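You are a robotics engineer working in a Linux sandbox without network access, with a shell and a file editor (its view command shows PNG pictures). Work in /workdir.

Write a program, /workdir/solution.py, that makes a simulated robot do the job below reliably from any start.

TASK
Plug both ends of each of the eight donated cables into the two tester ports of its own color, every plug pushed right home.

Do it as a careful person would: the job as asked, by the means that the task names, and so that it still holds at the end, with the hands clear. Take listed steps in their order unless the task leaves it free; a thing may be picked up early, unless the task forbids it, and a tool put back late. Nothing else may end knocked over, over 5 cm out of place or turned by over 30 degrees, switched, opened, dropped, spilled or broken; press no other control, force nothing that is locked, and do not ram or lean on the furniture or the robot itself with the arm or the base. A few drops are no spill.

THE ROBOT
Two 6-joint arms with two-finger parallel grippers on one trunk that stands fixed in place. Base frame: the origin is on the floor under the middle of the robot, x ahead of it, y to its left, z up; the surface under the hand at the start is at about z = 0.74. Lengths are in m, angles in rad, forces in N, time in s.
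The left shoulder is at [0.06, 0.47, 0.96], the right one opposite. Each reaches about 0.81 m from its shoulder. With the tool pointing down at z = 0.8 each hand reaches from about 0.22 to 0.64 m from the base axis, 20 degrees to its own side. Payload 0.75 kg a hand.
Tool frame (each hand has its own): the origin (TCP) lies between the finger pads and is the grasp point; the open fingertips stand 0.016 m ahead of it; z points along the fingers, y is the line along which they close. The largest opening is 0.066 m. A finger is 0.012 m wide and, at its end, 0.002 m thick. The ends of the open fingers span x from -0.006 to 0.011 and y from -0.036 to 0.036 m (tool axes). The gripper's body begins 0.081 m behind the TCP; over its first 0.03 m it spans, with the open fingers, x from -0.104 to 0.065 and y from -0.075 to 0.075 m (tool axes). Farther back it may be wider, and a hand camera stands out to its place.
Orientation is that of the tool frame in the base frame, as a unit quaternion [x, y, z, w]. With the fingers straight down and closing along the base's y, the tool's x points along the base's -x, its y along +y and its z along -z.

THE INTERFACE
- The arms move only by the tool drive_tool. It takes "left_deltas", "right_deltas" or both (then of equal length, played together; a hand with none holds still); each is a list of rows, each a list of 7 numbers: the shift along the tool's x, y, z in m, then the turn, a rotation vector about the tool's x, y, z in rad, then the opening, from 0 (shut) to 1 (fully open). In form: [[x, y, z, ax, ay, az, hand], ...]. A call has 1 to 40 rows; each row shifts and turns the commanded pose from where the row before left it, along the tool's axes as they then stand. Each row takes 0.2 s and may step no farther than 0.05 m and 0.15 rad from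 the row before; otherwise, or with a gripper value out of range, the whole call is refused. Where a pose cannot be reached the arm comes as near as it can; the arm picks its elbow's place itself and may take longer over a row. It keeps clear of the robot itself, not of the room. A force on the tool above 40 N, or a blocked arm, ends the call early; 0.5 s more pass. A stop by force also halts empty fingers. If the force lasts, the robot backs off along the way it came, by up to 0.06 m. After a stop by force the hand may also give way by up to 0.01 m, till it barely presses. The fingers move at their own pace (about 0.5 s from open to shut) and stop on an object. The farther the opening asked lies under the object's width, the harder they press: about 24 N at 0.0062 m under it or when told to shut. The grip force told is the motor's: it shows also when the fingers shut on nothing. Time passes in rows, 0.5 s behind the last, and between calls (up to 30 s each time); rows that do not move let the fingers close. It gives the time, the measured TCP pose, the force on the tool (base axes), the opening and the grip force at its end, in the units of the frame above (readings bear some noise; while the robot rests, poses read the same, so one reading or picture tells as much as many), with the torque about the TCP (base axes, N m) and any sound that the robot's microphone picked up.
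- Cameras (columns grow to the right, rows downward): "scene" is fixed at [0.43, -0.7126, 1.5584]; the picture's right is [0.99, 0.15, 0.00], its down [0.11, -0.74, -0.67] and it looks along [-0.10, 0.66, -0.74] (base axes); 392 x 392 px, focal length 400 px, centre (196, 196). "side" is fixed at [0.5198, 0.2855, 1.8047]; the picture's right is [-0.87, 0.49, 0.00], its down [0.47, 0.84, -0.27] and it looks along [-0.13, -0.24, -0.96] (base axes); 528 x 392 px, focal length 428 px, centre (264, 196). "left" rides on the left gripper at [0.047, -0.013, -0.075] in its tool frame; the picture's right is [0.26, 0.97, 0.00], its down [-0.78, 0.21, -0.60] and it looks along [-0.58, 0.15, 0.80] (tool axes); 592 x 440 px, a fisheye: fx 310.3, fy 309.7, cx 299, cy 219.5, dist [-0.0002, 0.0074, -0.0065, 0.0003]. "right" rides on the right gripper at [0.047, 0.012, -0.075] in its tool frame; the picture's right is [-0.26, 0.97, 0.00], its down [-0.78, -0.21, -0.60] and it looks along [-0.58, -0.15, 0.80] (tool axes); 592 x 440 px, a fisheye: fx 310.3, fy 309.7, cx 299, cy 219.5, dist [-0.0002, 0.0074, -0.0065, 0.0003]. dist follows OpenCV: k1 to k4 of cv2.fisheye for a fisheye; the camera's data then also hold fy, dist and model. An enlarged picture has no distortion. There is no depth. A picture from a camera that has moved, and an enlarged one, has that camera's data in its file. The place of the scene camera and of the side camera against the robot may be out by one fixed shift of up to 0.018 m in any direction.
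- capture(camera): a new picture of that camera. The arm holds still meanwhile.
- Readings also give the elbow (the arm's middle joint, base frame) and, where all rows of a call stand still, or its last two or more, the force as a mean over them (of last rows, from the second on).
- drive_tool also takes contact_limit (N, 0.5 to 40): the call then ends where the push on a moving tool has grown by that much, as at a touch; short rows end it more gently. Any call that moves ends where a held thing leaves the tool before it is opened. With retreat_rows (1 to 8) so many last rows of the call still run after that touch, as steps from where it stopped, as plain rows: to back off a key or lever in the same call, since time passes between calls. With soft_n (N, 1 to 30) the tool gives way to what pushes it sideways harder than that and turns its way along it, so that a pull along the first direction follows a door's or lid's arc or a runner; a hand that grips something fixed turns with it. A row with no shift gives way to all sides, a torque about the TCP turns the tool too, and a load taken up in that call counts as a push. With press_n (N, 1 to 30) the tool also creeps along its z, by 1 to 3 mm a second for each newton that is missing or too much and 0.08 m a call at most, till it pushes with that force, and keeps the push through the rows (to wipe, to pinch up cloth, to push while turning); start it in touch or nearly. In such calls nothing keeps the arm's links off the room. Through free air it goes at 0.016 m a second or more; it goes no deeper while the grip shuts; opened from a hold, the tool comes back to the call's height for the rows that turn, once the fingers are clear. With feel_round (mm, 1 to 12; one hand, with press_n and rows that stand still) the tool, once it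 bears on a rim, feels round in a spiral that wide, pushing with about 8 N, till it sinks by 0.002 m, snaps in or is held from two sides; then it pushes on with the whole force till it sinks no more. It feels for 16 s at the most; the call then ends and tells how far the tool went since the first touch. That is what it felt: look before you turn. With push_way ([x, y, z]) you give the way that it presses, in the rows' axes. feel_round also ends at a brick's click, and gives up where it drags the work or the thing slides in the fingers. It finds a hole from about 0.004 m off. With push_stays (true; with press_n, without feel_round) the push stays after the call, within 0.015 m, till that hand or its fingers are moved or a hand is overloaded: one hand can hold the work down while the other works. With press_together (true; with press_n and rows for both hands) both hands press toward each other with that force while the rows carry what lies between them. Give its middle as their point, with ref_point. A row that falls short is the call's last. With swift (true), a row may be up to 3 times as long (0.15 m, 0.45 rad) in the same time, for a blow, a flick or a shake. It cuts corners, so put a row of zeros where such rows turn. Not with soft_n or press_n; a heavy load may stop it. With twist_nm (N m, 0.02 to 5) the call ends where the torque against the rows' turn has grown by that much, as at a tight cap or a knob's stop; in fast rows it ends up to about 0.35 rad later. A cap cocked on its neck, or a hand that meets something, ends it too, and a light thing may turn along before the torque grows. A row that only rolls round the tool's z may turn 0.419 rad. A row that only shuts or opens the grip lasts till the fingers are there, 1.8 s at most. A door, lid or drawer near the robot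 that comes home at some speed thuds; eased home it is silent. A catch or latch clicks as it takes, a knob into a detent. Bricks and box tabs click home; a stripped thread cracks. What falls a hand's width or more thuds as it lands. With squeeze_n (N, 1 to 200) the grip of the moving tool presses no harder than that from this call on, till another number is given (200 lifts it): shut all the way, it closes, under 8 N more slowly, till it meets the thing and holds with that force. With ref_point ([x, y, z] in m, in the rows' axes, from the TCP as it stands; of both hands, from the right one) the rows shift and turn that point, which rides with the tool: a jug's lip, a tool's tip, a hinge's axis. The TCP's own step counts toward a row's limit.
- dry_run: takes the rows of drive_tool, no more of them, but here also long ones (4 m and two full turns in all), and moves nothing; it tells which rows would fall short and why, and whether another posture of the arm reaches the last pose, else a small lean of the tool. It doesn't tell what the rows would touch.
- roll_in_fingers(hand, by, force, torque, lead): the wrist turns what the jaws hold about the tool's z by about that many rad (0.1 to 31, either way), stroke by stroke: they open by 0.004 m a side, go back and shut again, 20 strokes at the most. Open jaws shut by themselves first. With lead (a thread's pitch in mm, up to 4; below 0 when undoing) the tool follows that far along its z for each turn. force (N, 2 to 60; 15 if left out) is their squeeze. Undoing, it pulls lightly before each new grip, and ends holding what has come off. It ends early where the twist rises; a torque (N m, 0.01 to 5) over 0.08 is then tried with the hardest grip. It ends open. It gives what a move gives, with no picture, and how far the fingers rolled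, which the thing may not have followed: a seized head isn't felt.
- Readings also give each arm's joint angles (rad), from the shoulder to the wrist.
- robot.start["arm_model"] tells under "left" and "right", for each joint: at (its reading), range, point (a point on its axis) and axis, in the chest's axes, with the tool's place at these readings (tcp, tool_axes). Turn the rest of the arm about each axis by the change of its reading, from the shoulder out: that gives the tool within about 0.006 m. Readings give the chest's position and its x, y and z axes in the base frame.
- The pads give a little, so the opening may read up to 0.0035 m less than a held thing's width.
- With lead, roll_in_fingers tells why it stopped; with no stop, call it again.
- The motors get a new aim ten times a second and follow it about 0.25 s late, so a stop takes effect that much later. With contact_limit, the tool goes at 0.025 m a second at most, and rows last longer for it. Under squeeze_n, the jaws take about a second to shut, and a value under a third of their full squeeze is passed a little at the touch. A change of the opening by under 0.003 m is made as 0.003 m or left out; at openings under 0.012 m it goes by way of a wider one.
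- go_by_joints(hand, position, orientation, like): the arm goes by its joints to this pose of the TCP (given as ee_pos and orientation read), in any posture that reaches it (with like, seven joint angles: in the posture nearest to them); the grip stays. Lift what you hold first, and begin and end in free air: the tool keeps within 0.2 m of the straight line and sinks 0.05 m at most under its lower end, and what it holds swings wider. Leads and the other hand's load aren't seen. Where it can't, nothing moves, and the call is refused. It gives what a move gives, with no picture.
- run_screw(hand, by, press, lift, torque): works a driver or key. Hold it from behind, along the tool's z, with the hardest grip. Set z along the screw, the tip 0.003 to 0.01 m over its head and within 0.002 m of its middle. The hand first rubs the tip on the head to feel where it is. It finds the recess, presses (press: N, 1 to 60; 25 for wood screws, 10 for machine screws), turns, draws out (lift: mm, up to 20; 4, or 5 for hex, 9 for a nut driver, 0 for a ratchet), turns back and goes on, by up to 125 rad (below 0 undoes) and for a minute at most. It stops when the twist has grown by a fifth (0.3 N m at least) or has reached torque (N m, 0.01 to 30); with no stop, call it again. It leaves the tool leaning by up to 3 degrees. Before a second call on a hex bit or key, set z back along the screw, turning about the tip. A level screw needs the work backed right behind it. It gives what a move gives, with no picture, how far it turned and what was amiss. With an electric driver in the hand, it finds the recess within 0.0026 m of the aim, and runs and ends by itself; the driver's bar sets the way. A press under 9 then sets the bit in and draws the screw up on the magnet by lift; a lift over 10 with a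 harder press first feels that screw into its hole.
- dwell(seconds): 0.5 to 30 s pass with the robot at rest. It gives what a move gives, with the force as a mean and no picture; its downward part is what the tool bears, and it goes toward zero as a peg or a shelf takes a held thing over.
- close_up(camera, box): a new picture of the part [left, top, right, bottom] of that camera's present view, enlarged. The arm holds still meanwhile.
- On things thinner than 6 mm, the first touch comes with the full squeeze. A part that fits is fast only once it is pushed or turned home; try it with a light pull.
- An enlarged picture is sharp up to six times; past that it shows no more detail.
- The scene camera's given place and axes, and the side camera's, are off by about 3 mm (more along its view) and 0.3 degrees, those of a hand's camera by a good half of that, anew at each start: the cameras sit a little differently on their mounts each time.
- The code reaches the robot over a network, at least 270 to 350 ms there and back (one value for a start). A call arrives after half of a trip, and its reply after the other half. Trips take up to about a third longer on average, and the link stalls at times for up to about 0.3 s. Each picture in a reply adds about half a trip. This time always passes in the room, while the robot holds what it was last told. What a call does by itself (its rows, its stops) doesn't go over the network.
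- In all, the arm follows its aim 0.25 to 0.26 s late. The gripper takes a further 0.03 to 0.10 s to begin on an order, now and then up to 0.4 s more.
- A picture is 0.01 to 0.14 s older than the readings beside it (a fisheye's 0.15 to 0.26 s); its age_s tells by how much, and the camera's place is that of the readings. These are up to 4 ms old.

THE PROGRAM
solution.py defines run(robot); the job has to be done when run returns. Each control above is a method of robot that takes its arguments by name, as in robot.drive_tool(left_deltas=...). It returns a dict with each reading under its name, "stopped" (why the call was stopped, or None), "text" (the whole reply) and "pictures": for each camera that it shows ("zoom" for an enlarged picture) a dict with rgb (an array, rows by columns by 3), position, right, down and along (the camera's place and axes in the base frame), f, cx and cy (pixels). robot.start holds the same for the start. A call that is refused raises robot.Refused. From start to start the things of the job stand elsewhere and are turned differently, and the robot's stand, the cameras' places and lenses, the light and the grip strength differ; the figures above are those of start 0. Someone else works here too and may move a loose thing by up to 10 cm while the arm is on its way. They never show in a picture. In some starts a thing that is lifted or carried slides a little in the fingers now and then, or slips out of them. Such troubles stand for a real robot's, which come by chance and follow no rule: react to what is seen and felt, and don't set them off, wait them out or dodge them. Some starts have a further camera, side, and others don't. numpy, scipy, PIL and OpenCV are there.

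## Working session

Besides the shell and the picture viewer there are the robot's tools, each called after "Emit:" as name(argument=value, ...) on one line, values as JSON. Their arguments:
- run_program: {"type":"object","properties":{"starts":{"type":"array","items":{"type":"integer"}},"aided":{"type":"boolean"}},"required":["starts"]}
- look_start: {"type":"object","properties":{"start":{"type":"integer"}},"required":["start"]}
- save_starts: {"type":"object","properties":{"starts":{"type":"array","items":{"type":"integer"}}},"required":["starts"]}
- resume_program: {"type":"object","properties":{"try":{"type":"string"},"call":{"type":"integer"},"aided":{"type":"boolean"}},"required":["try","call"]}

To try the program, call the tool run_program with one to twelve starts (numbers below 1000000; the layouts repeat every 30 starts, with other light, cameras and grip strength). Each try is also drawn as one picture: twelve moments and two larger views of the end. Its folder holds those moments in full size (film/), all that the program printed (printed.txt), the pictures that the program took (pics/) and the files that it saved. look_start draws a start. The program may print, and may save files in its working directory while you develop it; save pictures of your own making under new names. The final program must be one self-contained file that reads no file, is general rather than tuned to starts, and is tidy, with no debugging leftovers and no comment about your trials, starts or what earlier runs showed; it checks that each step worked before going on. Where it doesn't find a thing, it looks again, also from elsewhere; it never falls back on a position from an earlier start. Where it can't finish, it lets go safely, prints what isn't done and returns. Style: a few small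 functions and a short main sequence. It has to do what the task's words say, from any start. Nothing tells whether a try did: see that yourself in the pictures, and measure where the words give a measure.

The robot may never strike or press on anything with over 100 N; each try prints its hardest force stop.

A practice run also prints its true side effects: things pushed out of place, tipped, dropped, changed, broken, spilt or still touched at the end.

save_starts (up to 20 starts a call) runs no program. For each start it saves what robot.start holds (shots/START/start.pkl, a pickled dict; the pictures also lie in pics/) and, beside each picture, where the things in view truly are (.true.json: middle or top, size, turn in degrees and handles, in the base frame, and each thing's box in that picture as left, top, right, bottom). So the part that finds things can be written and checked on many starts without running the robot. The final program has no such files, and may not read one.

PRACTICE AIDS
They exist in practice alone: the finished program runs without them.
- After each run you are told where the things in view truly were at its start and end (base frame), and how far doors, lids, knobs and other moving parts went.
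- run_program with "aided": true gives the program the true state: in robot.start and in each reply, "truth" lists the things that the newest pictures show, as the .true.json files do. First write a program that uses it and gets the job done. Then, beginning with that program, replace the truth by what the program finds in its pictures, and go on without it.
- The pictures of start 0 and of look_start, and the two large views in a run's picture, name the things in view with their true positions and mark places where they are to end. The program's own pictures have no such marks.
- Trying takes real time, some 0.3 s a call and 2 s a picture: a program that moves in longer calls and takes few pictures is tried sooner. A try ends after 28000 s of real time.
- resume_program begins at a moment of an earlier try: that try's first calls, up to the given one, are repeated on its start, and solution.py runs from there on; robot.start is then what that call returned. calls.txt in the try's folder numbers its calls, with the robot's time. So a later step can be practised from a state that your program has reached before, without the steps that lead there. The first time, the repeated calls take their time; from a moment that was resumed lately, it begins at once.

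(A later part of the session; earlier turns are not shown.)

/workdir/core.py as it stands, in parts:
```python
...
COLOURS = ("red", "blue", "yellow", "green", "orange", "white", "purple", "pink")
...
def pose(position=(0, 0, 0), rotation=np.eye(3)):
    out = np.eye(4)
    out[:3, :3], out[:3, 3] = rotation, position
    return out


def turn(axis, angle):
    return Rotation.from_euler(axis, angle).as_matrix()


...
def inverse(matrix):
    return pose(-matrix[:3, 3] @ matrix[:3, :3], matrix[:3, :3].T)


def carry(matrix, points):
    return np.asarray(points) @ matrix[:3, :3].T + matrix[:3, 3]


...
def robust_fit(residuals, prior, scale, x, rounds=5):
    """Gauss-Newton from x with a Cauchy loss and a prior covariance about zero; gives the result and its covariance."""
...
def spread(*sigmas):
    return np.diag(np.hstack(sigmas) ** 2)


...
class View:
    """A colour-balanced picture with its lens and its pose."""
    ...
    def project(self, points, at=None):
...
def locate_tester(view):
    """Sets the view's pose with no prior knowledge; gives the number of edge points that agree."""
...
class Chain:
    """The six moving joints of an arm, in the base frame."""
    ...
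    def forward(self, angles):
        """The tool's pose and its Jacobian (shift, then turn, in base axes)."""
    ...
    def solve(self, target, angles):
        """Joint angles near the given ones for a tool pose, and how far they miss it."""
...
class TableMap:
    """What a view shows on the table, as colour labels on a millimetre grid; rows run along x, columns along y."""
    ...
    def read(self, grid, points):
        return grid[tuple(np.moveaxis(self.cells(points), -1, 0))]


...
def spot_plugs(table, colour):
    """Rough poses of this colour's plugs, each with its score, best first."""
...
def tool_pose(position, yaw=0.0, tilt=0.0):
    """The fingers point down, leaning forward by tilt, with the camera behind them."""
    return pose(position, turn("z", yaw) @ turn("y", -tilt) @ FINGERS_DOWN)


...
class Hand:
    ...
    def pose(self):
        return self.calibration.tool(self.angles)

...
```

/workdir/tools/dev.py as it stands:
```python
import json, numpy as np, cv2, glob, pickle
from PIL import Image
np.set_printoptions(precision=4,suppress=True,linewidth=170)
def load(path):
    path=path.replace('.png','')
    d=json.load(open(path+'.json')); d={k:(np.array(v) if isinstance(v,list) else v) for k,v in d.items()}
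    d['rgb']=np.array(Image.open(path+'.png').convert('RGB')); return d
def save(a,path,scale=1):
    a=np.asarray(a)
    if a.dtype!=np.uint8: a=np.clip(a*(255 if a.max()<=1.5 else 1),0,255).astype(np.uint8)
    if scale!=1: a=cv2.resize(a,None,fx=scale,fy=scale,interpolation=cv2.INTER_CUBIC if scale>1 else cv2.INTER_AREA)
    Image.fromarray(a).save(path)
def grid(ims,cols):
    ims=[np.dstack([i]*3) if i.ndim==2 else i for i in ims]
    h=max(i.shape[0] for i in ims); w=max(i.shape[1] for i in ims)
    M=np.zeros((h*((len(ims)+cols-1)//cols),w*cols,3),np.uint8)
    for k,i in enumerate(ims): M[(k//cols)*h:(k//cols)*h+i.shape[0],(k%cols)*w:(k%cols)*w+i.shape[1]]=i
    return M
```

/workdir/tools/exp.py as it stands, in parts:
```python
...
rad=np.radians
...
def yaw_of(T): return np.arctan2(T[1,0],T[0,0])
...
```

```bash
cd /workdir; head -n -1 runs/014_start2/printed.txt | cut -c1-200
```

```text
plug yellow small jack [np.float64(0.82)] [-97.06 106.19   6.25  -0.    -0.    -2.76]
gripped 0.0112 29.0 share 0.55 moved [-0.28 -0.68  0.1   0.   -0.    0.87] held [] [  3.04   0.34 -13.21   0.05  -0.22   0.71]
 inhand lifted True 111 share 0.59 shift [-1.05 -0.24  0.96 -0.01  1.05 -0.28]
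 inhand front True 136 share 0.56 shift [-0.46 -0.15  0.76 -0.02  0.63 -0.33]
  start [-1.4 -0.2 -0.3 -0.1 -0.1  0.3] [-7.  5.  2.] 
  f=0.0 [ 0.7  0.5  0.6 -0.  -0.1  0.3] [-8.  4.  1.] 
  f=0.0 [ 1.   0.3  0.2 -0.1  0.5 -0.2] [-12.   6.   5.] 
  f=1.7 [ 1.   0.3 -0.   0.1  0.4  0.1] [-10.   3.   6.] 
  f=4.0 [ 1.1  0.1 -0.4  0.1  0.2  0.1] [-10.   2.   7.] 
  f=6.1 [ 6.1  0.6  0.  -0.6 -0.6 -0.1] [-9.  2.  1.] 
  f=0.9 [ 7.1  0.4  0.2  0.  -0.1 -0. ] [-11.   6.   4.] 
  f=1.5 [ 7.8  0.4 -0.1  0.3  0.2  0.1] [-14.   8.   6.] 
  f=2.8 [ 8.5  0.2 -0.1  0.1  0.1  0.1] [-9.  4.  5.] 
  f=4.0 [ 8.6  0.3 -0.1  0.1  0.1  0.2] [-19.   7.   6.] 
  f=6.1 [ 9.2  0.3 -0.2  0.1  0.1  0.1] [-14.   4.   7.] 
  f=7.4 [ 9.3  0.3 -0.3 -0.1  0.2 -0. ] [-21.   8.   6.] 
  f=9.6 [ 9.7  0.4 -0.3 -0.1  0.1 -0. ] [-19.   4.   8.] 
  f=11.2 [10.   0.2 -0.4 -0.   0.1 -0.2] [-23.   7.   8.] 
  f=13.0 [10.3  0.3 -0.4 -0.1 -0.  -0. ] [-24.   6.   7.] 
  f=14.8 [11.8  0.7 -0.  -0.1 -0.4  0.2] [-25.   7.   5.] 
  f=14.8 [14.1  0.5  0.1 -0.1 -0.5  0.1] [-27.   8.   5.] ['heard: snap']
  f=13.6 [14.4  0.3 -0.2  0.2  0.4 -0.1] [-32.  11.   7.] 
  f=15.4 [14.6  0.5 -0.3  0.   0.5  0.2] [-27.   7.   8.] 
  f=17.4 [16.8  0.4  0.  -0.1 -0.2  0.2] [-22.   2.   8.] 
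  f=16.3 [17.   0.4  0.  -0.1 -0.2 -0. ] [-30.   9.   8.] 
  f=18.2 [17.7  0.  -0.   0.   0.1 -0.2] [-4.  3.  2.] ['stops so far: 1, the hardest at 40 N', 'stopped in row 3 (left hand): the force on the tool passed its limit at 40 N (the readings are from aft
  trim [ 9.04  0.55 -2.97 -9.54 -5.49 -1.15] lead [-6.37  4.48 -4.98 -7.59 -0.35  3.91]
  relax [17.6  0.1  0.1  0.6 -0.4 -0.2] [ 4. -3.  0.] ['stops so far: 1, the hardest at 40 N']
 inhand in True 257 share 0.47 shift [-5.44 -0.37  1.83 -0.02  1.02 -0.33]
 after 0.7083333333333334 [-0.77  0.38  0.99  0.   -0.61 -0.15]
plug red USB-C [np.float64(0.22), np.float64(0.88)] [-59.54 189.55   5.     0.     0.    -7.69]
gripped 0.0128 29.1 share 0.6833333333333333 moved [ 0.05 -0.28 -0.02  0.   -0.   -0.07] held [] [  3.85   0.4  -15.94  -0.15   0.02   0.36]
 inhand lifted True 172 share 0.51 shift [ 0.02  0.49  0.21  0.21 -6.41 -0.59]
 inhand front True 118 share 0.69 shift [ 0.73  0.39 -0.28  0.02 -1.36 -0.14]
  start [-1.9 -0.5  0.6  0.   0.2 -0. ] [-7.  0.  2.] ['stops so far: 1, the hardest at 40 N']
  f=0.0 [-0.7  0.1 -0.5  0.   0.2 -0. ] [-8.  1.  2.] ['stops so far: 1, the hardest at 40 N']
  f=0.5 [ 1.8  1.3  0.6  0.3  0.2 -0.1] [-6.  1.  3.] ['stops so far: 1, the hardest at 40 N']
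  f=0.0 [ 2.6  0.6 -1.   0.   0.2  0.1] [-7.  1.  3.] ['stops so far: 1, the hardest at 40 N']
  f=1.1 [ 5.1 -0.3  0.9 -0.2 -0.2 -0. ] [-8.  2.  2.] ['stops so far: 1, the hardest at 40 N']
  f=0.0 [ 6.  -0.7 -0.3 -0.2 -0.2 -0. ] [-8.  0.  1.] ['stops so far: 1, the hardest at 40 N']
  f=0.9 [ 5.9  0.4 -0.4 -0.1  0.1  0.2] [-10.   1.   2.] ['stops so far: 1, the hardest at 40 N']
  f=3.2 [ 6.   0.6 -0.8  0.3  0.3  0.1] [-10.   1.   3.] ['stops so far: 1, the hardest at 40 N']
  f=5.3 [ 6.   0.6 -0.9  0.3  0.3 -0.1] [-16.   2.   2.] ['stops so far: 1, the hardest at 40 N']
  f=7.6 [ 6.1  0.5 -0.8  0.   0.2  0.2] [-17.   2.   3.] ['stops so far: 1, the hardest at 40 N']
  f=9.7 [ 6.6  0.5 -1.3 -0.2  0.2  0.2] [-15.   0.   4.] ['stops so far: 1, the hardest at 40 N']
  f=11.3 [ 6.5  0.5 -1.4 -0.2  0.2  0.1] [-13.  -1.   4.] ['stops so far: 1, the hardest at 40 N']
  f=13.5 [ 6.5  0.5 -1.4 -0.2  0.2  0.1] [-18.   0.   3.] ['stops so far: 1, the hardest at 40 N']
  f=15.8 [ 6.6  0.4 -1.2  0.4 -0.1  0.2] [-20.   1.   1.] ['stops so far: 1, the hardest at 40 N']
  f=17.9 [ 6.7  0.2 -1.3 -0.1 -0.  -0.1] [-23.   1.   2.] ['stops so far: 1, the hardest at 40 N']
  f=20.0 [ 6.7  0.2 -1.3 -0.1 -0.  -0. ] [-30.   1.  -1.] ['stops so far: 1, the hardest at 40 N']
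  f=22.2 [ 6.7  0.1 -1.3 -0.1 -0.  -0. ] [-25.  -0.   0.] ['stops so far: 1, the hardest at 40 N']
  f=24.0 [ 6.7  0.2 -1.3 -0.1 -0.1  0.2] [-28.   1.  -2.] ['stops so far: 1, the hardest at 40 N']
  trim [  8.09 -21.42  10.48  -8.78  -6.27   5.41] lead [ -0.78   8.6   -9.44 -28.77  11.06  23.23]
  relax [ 6.3 -0.3  1.4  0.6 -0.3 -0.5] [ 8. -2. -6.] ['stops so far: 1, the hardest at 40 N']
 inhand in True 118 share 0.64 shift [-0.25  0.23 -0.27 -0.03 -1.14  0.16]
 after 0.125 [-0.89  0.28 -0.   -0.01 -0.    0.26]
plug blue network [np.float64(0.88)] [-129.66  335.48    6.76    0.      0.      0.71]
gripped 0.0138 28.7 share 0.725 moved [ 1.85 -0.01  0.09  0.   -0.   -0.22] held [] [  4.87   0.54 -13.67  -0.11   0.39   0.33]
 inhand lifted True 107 share 0.71 shift [-0.11 -0.11 -0.74  0.43 -1.81 -0.09]
 inhand front True 110 share 0.72 shift [ 0.68  0.33  0.15  0.01 -1.49 -0.21]
  start [-2.1 -0.3  0.6 -0.2 -0.1  0.4] [-8.  3.  2.] ['stops so far: 1, the hardest at 40 N']
  f=0.0 [-1.   0.4 -0.3  0.1  0.1 -0.2] [-8.  2.  2.] ['stops so far: 1, the hardest at 40 N']
  f=0.6 [ 1.2  0.3  0.1 -0.   0.1  0. ] [-7.  2.  2.] ['stops so far: 1, the hardest at 40 N']
  f=0.0 [ 2.4  0.   0.1 -0.1  0.1  0.1] [-7.  2.  4.] ['stops so far: 1, the hardest at 40 N']
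  f=0.4 [ 3.2  0.1  0.2 -0.   0.1  0. ] [-10.   3.   3.] ['stops so far: 1, the hardest at 40 N']
  f=1.5 [ 4.3  0.3 -0.1 -0.   0.2 -0.1] [-9.  3.  5.] ['stops so far: 1, the hardest at 40 N']
  f=2.2 [ 6.   0.1 -0.1  0.   0.2 -0.1] [-11.   3.   3.] ['stops so far: 1, the hardest at 40 N']
  f=1.9 [ 6.7  0.3 -0.1  0.   0.2 -0.1] [-12.   3.   4.] ['stops so far: 1, the hardest at 40 N']
  f=2.9 [ 7.7  0.3 -0.1  0.1 -0.1  0.1] [-12.   5.   4.] ['stops so far: 1, the hardest at 40 N']
  f=3.7 [ 7.9  0.3 -0.1  0.1 -0.1  0.1] [-14.   4.   4.] ['stops so far: 1, the hardest at 40 N']
  f=5.6 [ 9.1  0.2 -0.1 -0.  -0.2  0.1] [-13.   3.   4.] ['stops so far: 1, the hardest at 40 N']
  f=6.1 [ 9.3  0.2 -0.1 -0.2 -0.2  0.2] [-16.   3.   4.] ['stops so far: 1, the hardest at 40 N']
  f=8.1 [11.4  0.3 -0.  -0.1  0.1 -0.1] [-19.   4.   2.] ['stops so far: 1, the hardest at 40 N']
  f=7.1 [12.8  0.4  0.  -0.1 -0.   0.1] [-18.   5.   4.] ['heard: snap', 'stops so far: 1, the hardest at 40 N']
  f=7.4 [13.8  0.1 -0.1 -0.1  0.1  0.1] [-20.   5.   5.] ['stops so far: 1, the hardest at 40 N']
  f=8.2 [13.8  0.2 -0.2  0.1  0.3  0.1] [-22.   6.   6.] ['stops so far: 1, the hardest at 40 N']
  f=10.3 [14.   0.2 -0.3  0.2  0.3  0.2] [-18.   4.   9.] ['stops so far: 1, the hardest at 40 N']
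  f=12.3 [14.   0.1 -0.4  0.1  0.3  0.1] [-19.   2.   9.] ['stops so far: 1, the hardest at 40 N']
  f=14.5 [14.2  0.2 -0.6  0.1  0.2  0.1] [-21.   1.  12.] ['stops so far: 1, the hardest at 40 N']
  f=16.5 [14.2  0.2 -0.5  0.2  0.1  0.1] [-23.   2.  10.] ['stops so far: 1, the hardest at 40 N']
  f=18.7 [14.3  0.  -0.6  0.2  0.2 -0.1] [-27.   2.  11.] ['stops so far: 1, the hardest at 40 N']
  f=20.9 [14.6  0.3 -0.8 -0.1  0.1 -0.1] [-29.   1.  13.] ['stops so far: 1, the hardest at 40 N']
  f=22.6 [14.9  0.3 -0.8 -0.2 -0.   0. ] [-29.   2.  10.] ['stops so far: 1, the hardest at 40 N']
  f=24.0 [14.9  0.3 -0.8 -0.2 -0.   0. ] [-38.   4.   8.] ['stops so far: 1, the hardest at 40 N']
  trim [  6.83  -9.72  13.29 -19.22 -20.33   9.9 ] lead [-3.23 -0.47  3.65 -2.14  4.62  3.5 ]
  relax [14.4  0.2 -0.1 -0.1 -0.5 -0.1] [ 2. -0.  0.] ['stops so far: 1, the hardest at 40 N']
 inhand in True 150 share 0.70 shift [-0.85  0.09 -0.16 -0.01 -1.43 -0.31]
 after 0.7916666666666666 [ 0.06  0.1  -0.01  0.04 -0.14 -0.05]
plug orange large jack [np.float64(0.85)] [-143.49   23.76    7.56    0.     -0.     14.04]
gripped 0.0134 28.9 share 0.5333333333333333 moved [ 0.06 -1.12  0.15  0.   -0.    0.77] held [] [  4.2    0.54 -12.7    0.57  -0.11   0.94]
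 inhand lifted True 141 share 0.56 shift [-1.79 -0.38  1.29 -0.    1.74 -0.39]
 inhand front True 138 share 0.59 shift [-1.44 -0.4   1.07 -0.02  1.52 -0.29]
  start [-2.6 -0.3 -0.1 -0.1 -0.1  0.2] [-12.  13.   0.] ['stops so far: 1, the hardest at 40 N']
  f=0.0 [-1.6  0.4  0.5 -0.1  0.   0.2] [-12.  13.   2.] ['stops so far: 1, the hardest at 40 N']
  f=0.8 [ 1.4  1.4  0.1 -0.1  0.   0.2] [-13.  14.   2.] ['stops so far: 1, the hardest at 40 N']
  f=0.0 [ 2.1  0.7 -0.2  0.4  0.3  0.1] [-14.  16.   2.] ['stops so far: 1, the hardest at 40 N']
  f=1.2 [ 2.1  0.6 -0.3  0.4  0.4  0.2] [-15.  16.   4.] ['stops so far: 1, the hardest at 40 N']
  f=3.3 [ 6.8  0.5 -6.7 -0.2 -0.4 -0.3] [ 3. -6. -2.] ['stops so far: 1, the hardest at 40 N']
  f=0.0 [ 6.1  1.5 -4.3  0.3  0.5 -0.1] [-14.  16.  -2.] ['stops so far: 1, the hardest at 40 N']
  f=3.4 [ 9.7  1.2 -2.  -0.   0.2 -0.2] [ 3. -7. -0.] ['stops so far: 1, the hardest at 40 N']
  f=0.2 [ 9.5  1.1 -0.9  0.3  0.4  0.3] [-15.  17.  -1.] ['stops so far: 1, the hardest at 40 N']
  f=2.7 [10.5  0.6 -1.7  0.2  0.2  0.2] [  6. -10.   2.] ['stops so far: 1, the hardest at 40 N']
  f=3.4 [11.3  0.7 -0.1  0.1  0.1  0.1] [-18.  16.  -4.] ['stops so far: 1, the hardest at 40 N']
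  f=4.6 [12.2  1.   0.2  0.1  0.1  0.1] [-21.  18.  -1.] ['stops so far: 1, the hardest at 40 N']
  f=5.5 [17.4  0.7  1.4 -0.2 -0.3  0.2] [-3. -1. -3.] ['stops so far: 1, the hardest at 40 N']
  f=0.0 [18.4  0.6  1.5  0.1  0.1  0.3] [-16.  18.   1.] ['stops so far: 1, the hardest at 40 N']
  f=0.7 [18.7  0.2  1.3  0.2  0.3  0.2] [-18.  18.   2.] ['stops so far: 1, the hardest at 40 N']
  f=2.5 [19.5 -0.4  0.3  0.4  0.1 -0.1] [-4. -1.  4.] ['stops so far: 1, the hardest at 40 N']
  f=3.6 [19.5 -0.3  0.2  0.  -0.2 -0.2] [ 4. -9.  6.] ['stops so far: 1, the hardest at 40 N']
  f=5.9 [19.4 -0.1  0.2  0.  -0.  -0.1] [-16.  12.   4.] ['stops so far: 1, the hardest at 40 N']
  f=8.3 [19.7 -0.2  0.2 -0.1 -0.  -0.1] [ -0. -11.   7.] ['stops so far: 1, the hardest at 40 N']
  f=10.1 [19.7  0.1  0.2 -0.1  0.1  0.2] [-29.  19.   4.] ['stops so far: 1, the hardest at 40 N']
  f=12.2 [20.2 -0.  -0.  -0.1  0.1  0. ] [-6. -9.  6.] ['stops so far: 1, the hardest at 40 N']
  f=13.8 [21.  -0.3  0.1 -0.2 -0.  -0.2] [ -7. -12.   9.] ['stops so far: 1, the hardest at 40 N']
  f=14.8 [21.2 -0.   0.2 -0.1 -0.  -0.1] [-25.   9.   5.] ['stops so far: 1, the hardest at 40 N']
  f=16.9 [20.9 -0.5  0.5 -0.1  0.1 -0.2] [ 5. -5.  0.] ['stops so far: 2, the hardest at 40 N', 'stopped in row 4 (left hand): the force on the tool passed its limit at 40 N (the readings are from aft
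  trim [  7.95 -17.2   19.73  -8.84 -26.71   0.41] lead [-1.79 -3.56  3.2   9.26  1.4   1.05]
  relax [20.8  0.4  1.9 -0.3 -0.3  0.2] [ 12. -13.  -0.] ['stops so far: 2, the hardest at 40 N']
 inhand in True 137 share 0.58 shift [-2.39 -0.29  0.61 -0.03  1.94  0.25]
 after 0.675 [-10.19   0.33   1.28   0.    -0.77  -0.02]
```

```bash
cd /workdir; ls runs/014_start2/film; python3 - <<'E'
from PIL import Image
im=Image.open('runs/014_start2/film.png'); print(im.size)
E
```

```text
00_0s.png
01_22s.png
02_45s.png
03_63s.png
04_79s.png
05_102s.png
06_125s.png
07_155s.png
08_184s.png
09_217s.png
10_269s.png
11_303s.png
(1280, 1000)
```

View /workdir/runs/014_start2/film.png

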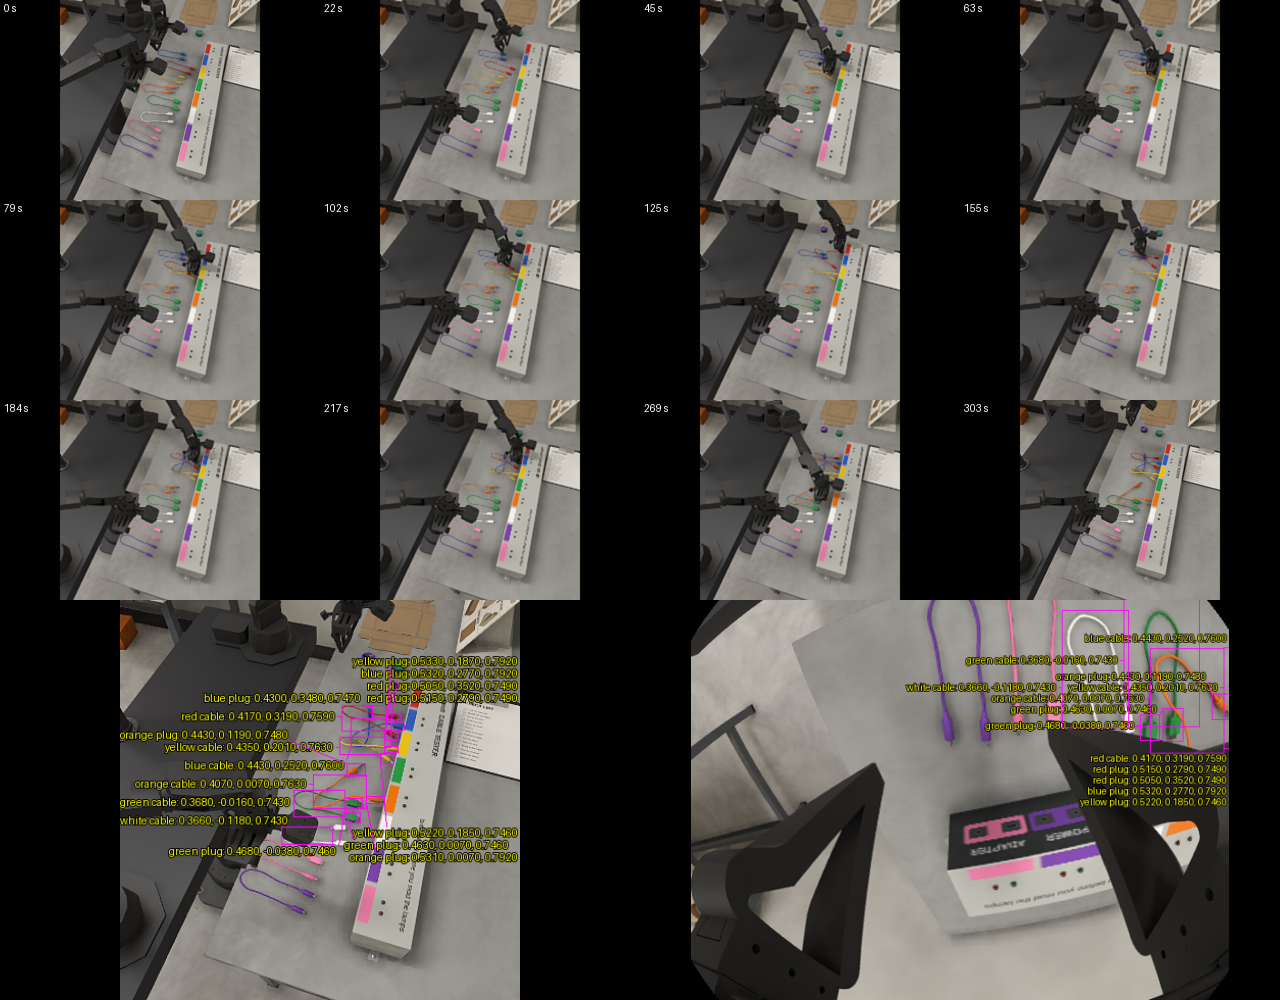

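```bash
cd /workdir; python3 - <<'E'
import sys; sys.path[:0]=['tools']
from dev import *
F=sorted(glob.glob('runs/014_start2/pics/*left.png'))
print([f[-12:-9] for f in F])
sel=[F[i] for i in (11,12,15,16,17,18,22,23,24)]
save(grid([load(f)['rgb'][::-1,::-1] for f in sel],3),'v/z.png',1)
E
```

```text
['000', '004', '006', '009', '011', '014', '016', '025', '029', '032', '067', '072', '075', '084', '088', '091', '121', '126', '129', '140', '143', '146', '182', '186', '189', '197', '200', '204', '238', '242']
```

View /workdir/v/z.png

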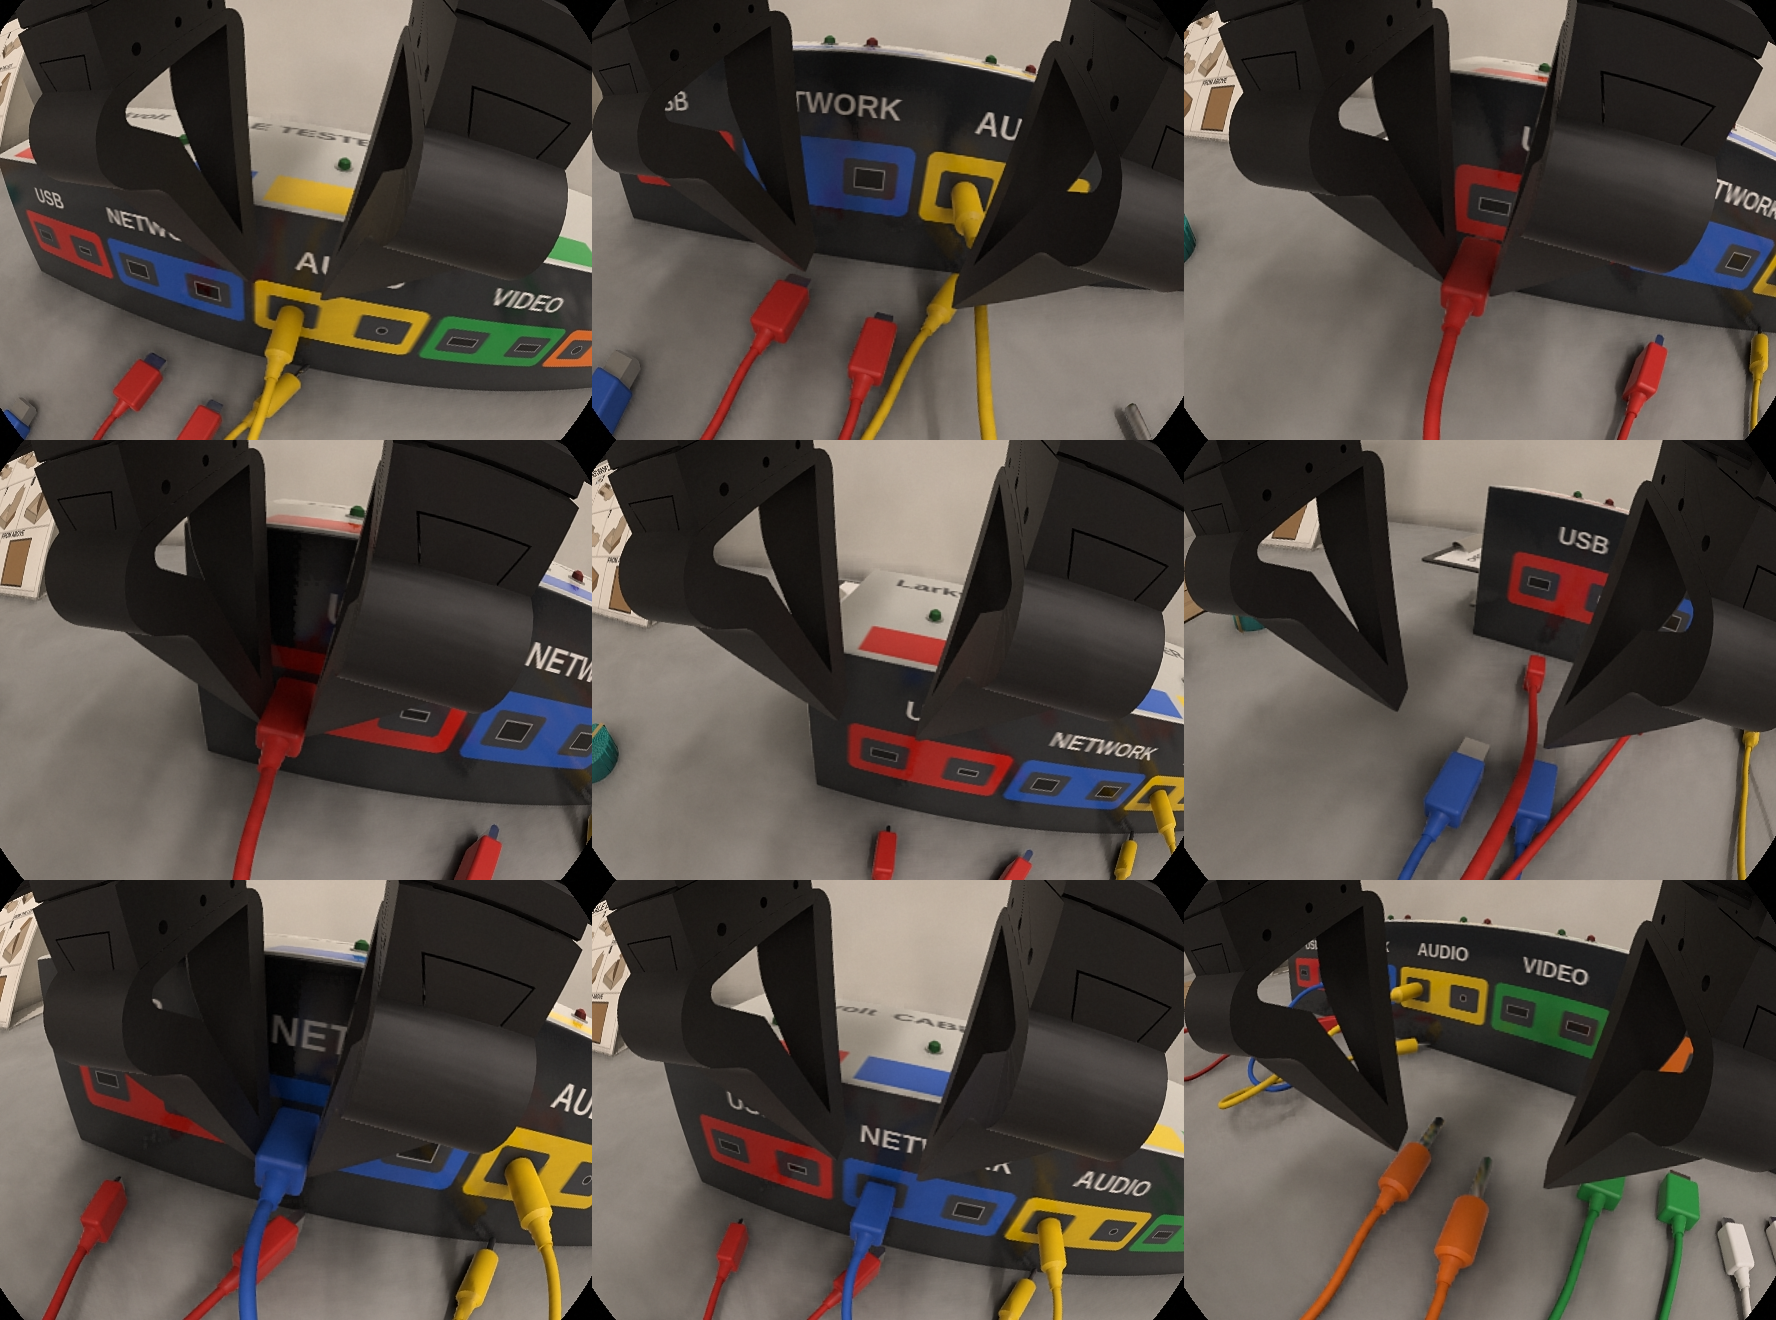

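```bash
cd /workdir; cat > tools/t_reach.py <<'E'
import sys; sys.path[:0]=['/workdir','/workdir/tools']
from exp import *
start=pickle.load(open('shots/2/start.pkl','rb'))
ch=Chain(start,'left'); print(ch.limits.T, ch.home)
TF=np.array([.5,2.5,2,.4,.4,.1])
for x in (0.40,0.47,0.54):
  for y in (0.35,0.2,0.1,0.05,0,-0.03,-0.06,-0.1):
    row=''
    for tilt in (10,15,20,25,30,35,40):
        q,miss=ch.solve(tool_pose([x,y,0.805],0,rad(tilt)),ch.home); J=ch.forward(q)[1]
        Ji=np.linalg.inv(J)[:,:3]
        F=np.linalg.solve(J.T,TF*np.sign(Ji[:,0]))[:3]
        row+='   --------------   ' if miss>1e-4 else ' e%4.2f w%4.2f n%2.0f F%2.0f '%(q[2],q[4],min(99,np.linalg.norm(Ji)),min(99,np.linalg.norm(F)))
    print('%.2f %5.2f'%(x,y),row)
E
python3 tools/t_reach.py
```

```text
[[-3.05 -1.82  0.03 -3.05 -1.83 -3.05]
 [ 3.05  1.22  3.11  3.05  2.2   3.05]] [0.89 0.22 1.47 0.   1.47 0.89]
0.40  0.35  e2.18 w0.53 n 8 F15  e2.25 w0.42 n 9 F15  e2.31 w0.32 n12 F15  e2.36 w0.24 n20 F16  e2.42 w0.23 n27 F16  e2.47 w0.29 n22 F15  e2.51 w0.40 n16 F15 
0.40  0.20  e1.85 w0.71 n 8 F16  e1.91 w0.63 n 8 F16  e1.96 w0.56 n 8 F16  e2.01 w0.51 n 9 F16  e2.06 w0.49 n10 F15  e2.10 w0.50 n11 F15  e2.13 w0.54 n11 F15 
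0.40  0.10  e1.50 w0.89 n 8 F19  e1.56 w0.82 n 8 F19  e1.61 w0.76 n 8 F18  e1.66 w0.71 n 8 F18  e1.70 w0.68 n 8 F18  e1.74 w0.67 n 9 F17  e1.78 w0.69 n 9 F17 
0.40  0.05  e1.27 w1.01 n 9 F23  e1.33 w0.94 n 9 F22  e1.39 w0.88 n 8 F21  e1.44 w0.83 n 8 F20  e1.49 w0.79 n 8 F20  e1.53 w0.78 n 9 F18  e1.56 w0.78 n 9 F18 
0.40  0.00  e0.96 w1.17 n11 F31  e1.04 w1.09 n11 F28  e1.11 w1.02 n10 F26  e1.17 w0.96 n10 F25  e1.22 w0.92 n 9 F24  e1.26 w0.90 n 9 F23  e1.30 w0.89 n 9 F21 
0.40 -0.03  e0.69 w1.30 n17 F47  e0.80 w1.21 n14 F39  e0.89 w1.13 n13 F34  e0.96 w1.07 n12 F31  e1.02 w1.02 n11 F29  e1.07 w0.98 n11 F28  e1.11 w0.97 n10 F25 
0.40 -0.06    --------------      --------------    e0.55 w1.30 n24 F66  e0.67 w1.21 n18 F49  e0.76 w1.14 n15 F42  e0.82 w1.09 n14 F37  e0.88 w1.06 n13 F35 
0.40 -0.10    --------------      --------------      --------------      --------------      --------------      --------------      --------------   
0.47  0.35  e1.91 w0.64 n 8 F16  e1.98 w0.52 n 8 F16  e2.05 w0.41 n 9 F16  e2.11 w0.30 n12 F16  e2.17 w0.22 n21 F17  e2.23 w0.22 n25 F17  e2.28 w0.29 n18 F16 
0.47  0.20  e1.59 w0.82 n 8 F18  e1.66 w0.72 n 8 F18  e1.73 w0.63 n 8 F18  e1.79 w0.55 n 9 F17  e1.84 w0.49 n10 F17  e1.89 w0.47 n11 F16  e1.94 w0.48 n11 F16 
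0.47  0.10  e1.22 w1.02 n 9 F24  e1.30 w0.92 n 9 F22  e1.37 w0.83 n 9 F21  e1.43 w0.76 n 9 F21  e1.49 w0.70 n 9 F20  e1.54 w0.67 n 9 F20  e1.59 w0.65 n 9 F18 
0.47  0.05  e0.94 w1.16 n12 F32  e1.03 w1.06 n11 F28  e1.12 w0.97 n10 F26  e1.19 w0.89 n10 F25  e1.26 w0.83 n 9 F23  e1.31 w0.78 n 9 F23  e1.36 w0.76 n 9 F22 
0.47  0.00  e0.39 w1.44 n42 F99  e0.62 w1.27 n20 F55  e0.76 w1.15 n15 F42  e0.86 w1.06 n13 F35  e0.95 w0.98 n12 F32  e1.02 w0.93 n11 F29  e1.08 w0.89 n11 F28 
0.47 -0.03    --------------      --------------      --------------    e0.53 w1.22 n25 F69  e0.67 w1.12 n18 F49  e0.77 w1.04 n15 F41  e0.85 w0.99 n14 F36 
0.47 -0.06    --------------      --------------      --------------      --------------      --------------      --------------      --------------   
0.47 -0.10    --------------      --------------      --------------      --------------      --------------      --------------      --------------   
0.54  0.35  e1.60 w0.79 n 8 F18  e1.68 w0.66 n 8 F18  e1.76 w0.53 n 8 F17  e1.83 w0.41 n 9 F17  e1.90 w0.29 n12 F17  e1.96 w0.21 n21 F19  e2.02 w0.21 n24 F19 
0.54  0.20  e1.26 w0.97 n 9 F23  e1.35 w0.85 n 9 F21  e1.43 w0.74 n 8 F20  e1.51 w0.64 n 8 F20  e1.58 w0.55 n 9 F19  e1.64 w0.49 n10 F19  e1.70 w0.46 n11 F19 
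0.54  0.10  e0.78 w1.22 n15 F40  e0.91 w1.08 n12 F33  e1.02 w0.97 n11 F29  e1.12 w0.86 n10 F26  e1.20 w0.78 n10 F25  e1.27 w0.71 n10 F23  e1.33 w0.66 n10 F22 
0.54  0.05    --------------    e0.44 w1.32 n33 F92  e0.67 w1.15 n18 F49  e0.81 w1.03 n14 F38  e0.92 w0.93 n12 F33  e1.01 w0.85 n11 F30  e1.08 w0.79 n11 F28 
0.54  0.00    --------------      --------------      --------------      --------------      --------------    e0.57 w1.06 n23 F63  e0.70 w0.97 n17 F47 
0.54 -0.03    --------------      --------------      --------------      --------------      --------------      --------------      --------------   
0.54 -0.06    --------------      --------------      --------------      --------------      --------------      --------------      --------------   
0.54 -0.10    --------------      --------------      --------------      --------------      --------------      --------------      --------------   
```

```bash
cd /workdir; cat > tools/t_layout.py <<'E'
import sys; sys.path[:0]=['/workdir','/workdir/tools']
from exp import *
from dev import load,json,glob
out={}
for s in range(30):
    tr=[t for t in json.load(open(glob.glob('shots/%d/pics/*scene*.true.json'%s)[0]))['things'] if 'plug' in t['name']]
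    A=[];B=[];allp={}
    for side in ('left','right'):
        v=View(load('shots/%d/pics/000_%s.png'%(s,side))); locate_tester(v); t=TableMap(v); F=v.read@inverse(v.pose)
        for c in range(8):
            for sc,w in spot_plugs(t,c):
                if sc<1.05: continue
                p=carry(F,w[:3,3]); 
                if not any(np.linalg.norm(w[:3,3]-o[:3,3])<0.015 for o in allp.get(c,[])): allp.setdefault(c,[]).append(w)
                m=[x for x in tr if x['name'].startswith(COLOURS[c])]
                if c in (0,1,3) and m:
                    d=[np.linalg.norm(np.array(x['centre'][:2])-p[:2]) for x in m]
                    if min(d)<0.035: A.append(w[:2,3]); B.append(m[int(np.argmin(d))]['centre'][:2])
    A=np.array(A);B=np.array(B)
    def res(x): return (A@turn('z',x[2])[:2,:2].T+x[:2]-B).ravel()
    x,_=robust_fit(res,spread([10,10,1]),0.003,np.r_[np.median(B-A,0),0],15)
    out[s]=(x,allp)
    print(s,'face %.3f %.3f yaw %.1f'%(x[0],x[1],np.degrees(x[2])),'res %.1f'%(np.median(abs(res(x)))*1000),'green ports y',np.round([x[1]+.0675,x[1]+.0225],3).tolist(),'green plugs',[np.round(np.r_[w[:2,3]@turn('z',x[2])[:2,:2].T+x[:2],np.degrees(yaw_of(w))],2).tolist() for w in allp.get(3,[])])
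pickle.dump(out,open('v/layouts.pkl','wb'))
E
python3 tools/t_layout.py
```

```text
0 face 0.492 -0.021 yaw 0.0 res 0.7 green ports y [0.047, 0.002] green plugs [[0.41, -0.07, 0.0], [0.4, -0.02, 7.5]]
1 face 0.493 0.030 yaw -0.4 res 1.1 green ports y [0.097, 0.052] green plugs [[0.45, -0.09, -7.5], [0.44, -0.04, 0.0]]
2 face 0.547 0.032 yaw 1.8 res 0.1 green ports y [0.099, 0.054] green plugs []
3 face 0.493 -0.019 yaw 0.1 res 0.6 green ports y [0.048, 0.003] green plugs [[0.38, -0.06, -15.0], [0.37, -0.1, -22.5]]
4 face 0.542 -0.020 yaw -0.3 res 0.1 green ports y [0.047, 0.002] green plugs [[0.48, -0.09, 0.0], [0.47, -0.04, 0.0]]
5 face 0.541 -0.019 yaw -0.5 res 0.7 green ports y [0.048, 0.003] green plugs [[0.48, -0.15, -15.0]]
6 face 0.492 -0.071 yaw -0.1 res 0.6 green ports y [-0.004, -0.049] green plugs [[0.44, -0.18, 0.0], [0.44, -0.13, 0.0]]
7 face 0.542 -0.020 yaw -0.3 res 0.1 green ports y [0.047, 0.002] green plugs [[0.49, -0.11, -15.0]]
8 face 0.493 -0.070 yaw 0.1 res 0.5 green ports y [-0.002, -0.047] green plugs [[0.44, -0.13, 7.5]]
9 face 0.537 0.026 yaw -1.3 res 0.6 green ports y [0.093, 0.048] green plugs []
10 face 0.543 -0.122 yaw 0.2 res 0.7 green ports y [-0.054, -0.099] green plugs [[0.48, -0.18, -7.5]]
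11 face 0.493 -0.019 yaw 0.3 res 0.2 green ports y [0.048, 0.003] green plugs [[0.44, -0.11, 0.0]]
12 face 0.493 -0.022 yaw -0.1 res 0.5 green ports y [0.045, 0.0] green plugs [[0.41, -0.05, 15.0], [0.43, -0.09, 15.0]]
13 face 0.492 -0.070 yaw 0.1 res 0.7 green ports y [-0.003, -0.048] green plugs [[0.38, -0.1, -7.5], [0.38, -0.15, -15.0]]
14 face 0.493 -0.070 yaw -0.2 res 0.6 green ports y [-0.003, -0.048] green plugs [[0.42, -0.13, 7.5], [0.42, -0.09, 0.0]]
15 face 0.542 0.030 yaw -0.1 res 0.5 green ports y [0.097, 0.052] green plugs [[0.44, -0.0, -7.5], [0.44, -0.05, 0.0]]
16 face 0.493 -0.021 yaw -0.2 res 0.6 green ports y [0.047, 0.002] green plugs [[0.42, -0.08, 0.0], [0.42, -0.04, 0.0]]
17 face 0.492 -0.021 yaw 0.2 res 0.4 green ports y [0.046, 0.001] green plugs [[0.43, -0.09, 0.0], [0.42, -0.05, 0.0]]
18 face 0.493 -0.021 yaw 0.1 res 0.6 green ports y [0.046, 0.001] green plugs [[0.39, -0.04, 7.5], [0.4, -0.09, 7.5]]
19 face 0.542 0.030 yaw -0.1 res 0.1 green ports y [0.097, 0.052] green plugs [[0.47, 0.01, 15.0], [0.49, -0.03, 22.5]]
20 face 0.538 0.029 yaw -0.7 res 1.0 green ports y [0.096, 0.051] green plugs []
21 face 0.554 0.036 yaw 3.1 res 0.1 green ports y [0.104, 0.059] green plugs []
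22 face 0.493 -0.071 yaw -0.1 res 0.5 green ports y [-0.003, -0.048] green plugs [[0.36, -0.09, 0.0], [0.36, -0.14, 7.5]]
23 face 0.493 -0.020 yaw -0.1 res 0.8 green ports y [0.048, 0.003] green plugs [[0.37, -0.07, -7.5], [0.37, -0.03, 0.0]]
24 face 0.491 -0.071 yaw -0.3 res 0.5 green ports y [-0.004, -0.049] green plugs [[0.43, -0.09, 22.5], [0.45, -0.13, 22.5]]
25 face 0.493 -0.020 yaw 0.1 res 0.8 green ports y [0.048, 0.003] green plugs [[0.4, -0.04, -7.5], [0.41, -0.09, -7.5]]
26 face 0.543 0.029 yaw 0.1 res 0.7 green ports y [0.097, 0.052] green plugs [[0.41, 0.01, 30.0], [0.44, -0.02, 22.5]]
27 face 0.491 -0.072 yaw -0.5 res 0.5 green ports y [-0.005, -0.05] green plugs [[0.44, -0.14, 7.5], [0.43, -0.09, 7.5]]
28 face 0.492 -0.071 yaw -0.3 res 0.7 green ports y [-0.004, -0.049] green plugs [[0.43, -0.13, -7.5], [0.43, -0.09, 0.0]]
29 face 0.492 -0.020 yaw -0.3 res 0.5 green ports y [0.048, 0.003] green plugs [[0.45, -0.09, -7.5], [0.45, -0.13, -7.5]]
```

```bash
cd /workdir; python3 - <<'E'
import sys; sys.path[:0]=['tools']
from dev import *
ims=[]
for n in ('000','075','088'):
    im=load('runs/014_start2/pics/%s_left.png'%n)['rgb']
    im=(255*(im/255.)**0.55).astype(np.uint8); im=cv2.resize(im,None,fx=1.5,fy=1.5,interpolation=cv2.INTER_CUBIC)
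    for u in range(0,592,50):
        for v in range(0,440,50):
            cv2.circle(im,(int(u*1.5),int(v*1.5)),2,(0,255,255),-1)
            if u%100==0 and v%100==0: cv2.putText(im,'%d,%d'%(u,v),(int(u*1.5)+3,int(v*1.5)+12),0,0.4,(0,255,255),1)
    ims.append(im)
save(grid(ims[::2],2),'v/z.png')
E
```

```text
(no output)
```

View /workdir/v/z.png

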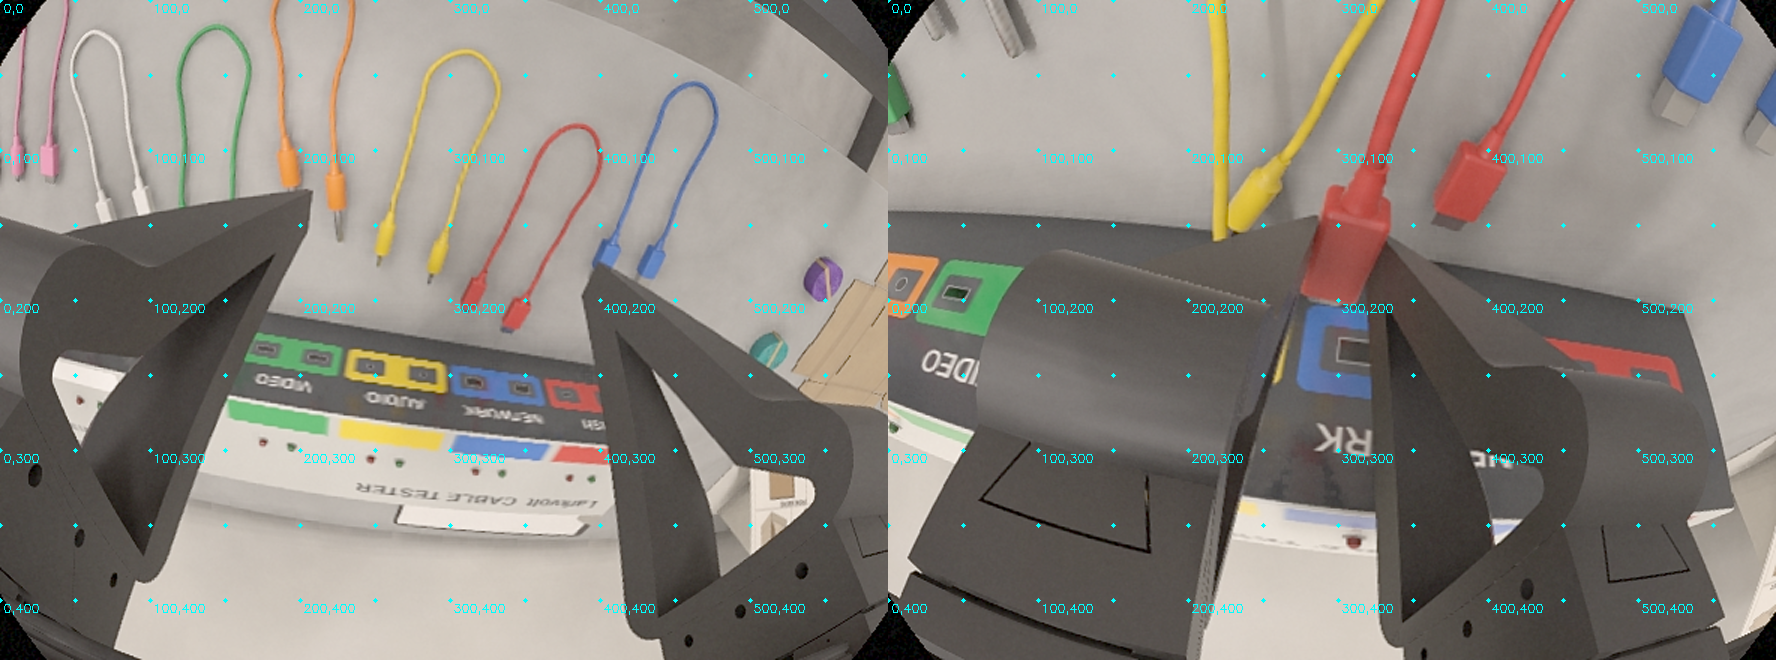

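```bash
cd /workdir; python3 - <<'E'
import sys; sys.path[:0]=['/workdir','tools']
from exp import *
from dev import load
st=pickle.load(open('shots/2/start.pkl','rb'))
v=View(st['pictures']['left']); T=pose(st['left_ee_pos'],Rotation.from_quat(st['left_orientation']).as_matrix()); v.pose=inverse(T)@v.read
from scipy.optimize import least_squares
for name,a,b,sg in (('tip',(206,127),(286,143),-1),('notchR',(513,267),(401,243),1),('kneeR',(568,300),(466,280),1),('baseR',(428,425),(338,432),1),('holeR',(534,380),(425,393),1),('holeR2',(459,427),(357,436),1),('slot tip R',(411,221),(338,201),1),('slot base R',(439,411),(343,416),1),('kneeL',(55,165),(113,166),-1),('tipfrontL',(205,148),(284,165),-1)):
    r=least_squares(lambda p: np.r_[v.project(p+[0,sg*0.033,0])-a,v.project(p+[0,sg*0.0064,0])-b],[0,0,0.]); print(name,r.x*1000,r.fun)
E
```

```text
tip [ 7.9263  0.0063 18.2201] [ 0.1001 -0.5197 -0.1209  0.5156]
notchR [ 21.5583   3.9625 -40.838 ] [ 0.081  -0.3923 -0.0648  0.31  ]
kneeR [ 26.3079   7.8233 -52.5745] [ 0.4221 -3.5503 -0.381   2.533 ]
baseR [-26.2005  10.2949 -55.6331] [ 0.1431  1.2623  0.0104 -1.1148]
holeR [ 11.6088   8.6505 -60.6146] [ 0.0256  0.1346 -0.005  -0.1019]
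holeR2 [-12.4344   8.7525 -60.5058] [-0.0498 -0.2966  0.0056  0.2523]
slot tip R [-1.2805  6.4311  4.6675] [ 0.3087 -1.2542 -0.2693  1.1607]
slot base R [-18.0323   8.4437 -54.0715] [ 0.0574  0.5541  0.0094 -0.4812]
kneeL [-11.5943 -58.2867  10.8678] [ 1.0694 -5.3407 -1.0185  4.9788]
tipfrontL [ 1.3086  1.0783 15.9136] [-0.0061  0.0304  0.0069 -0.0303]
```

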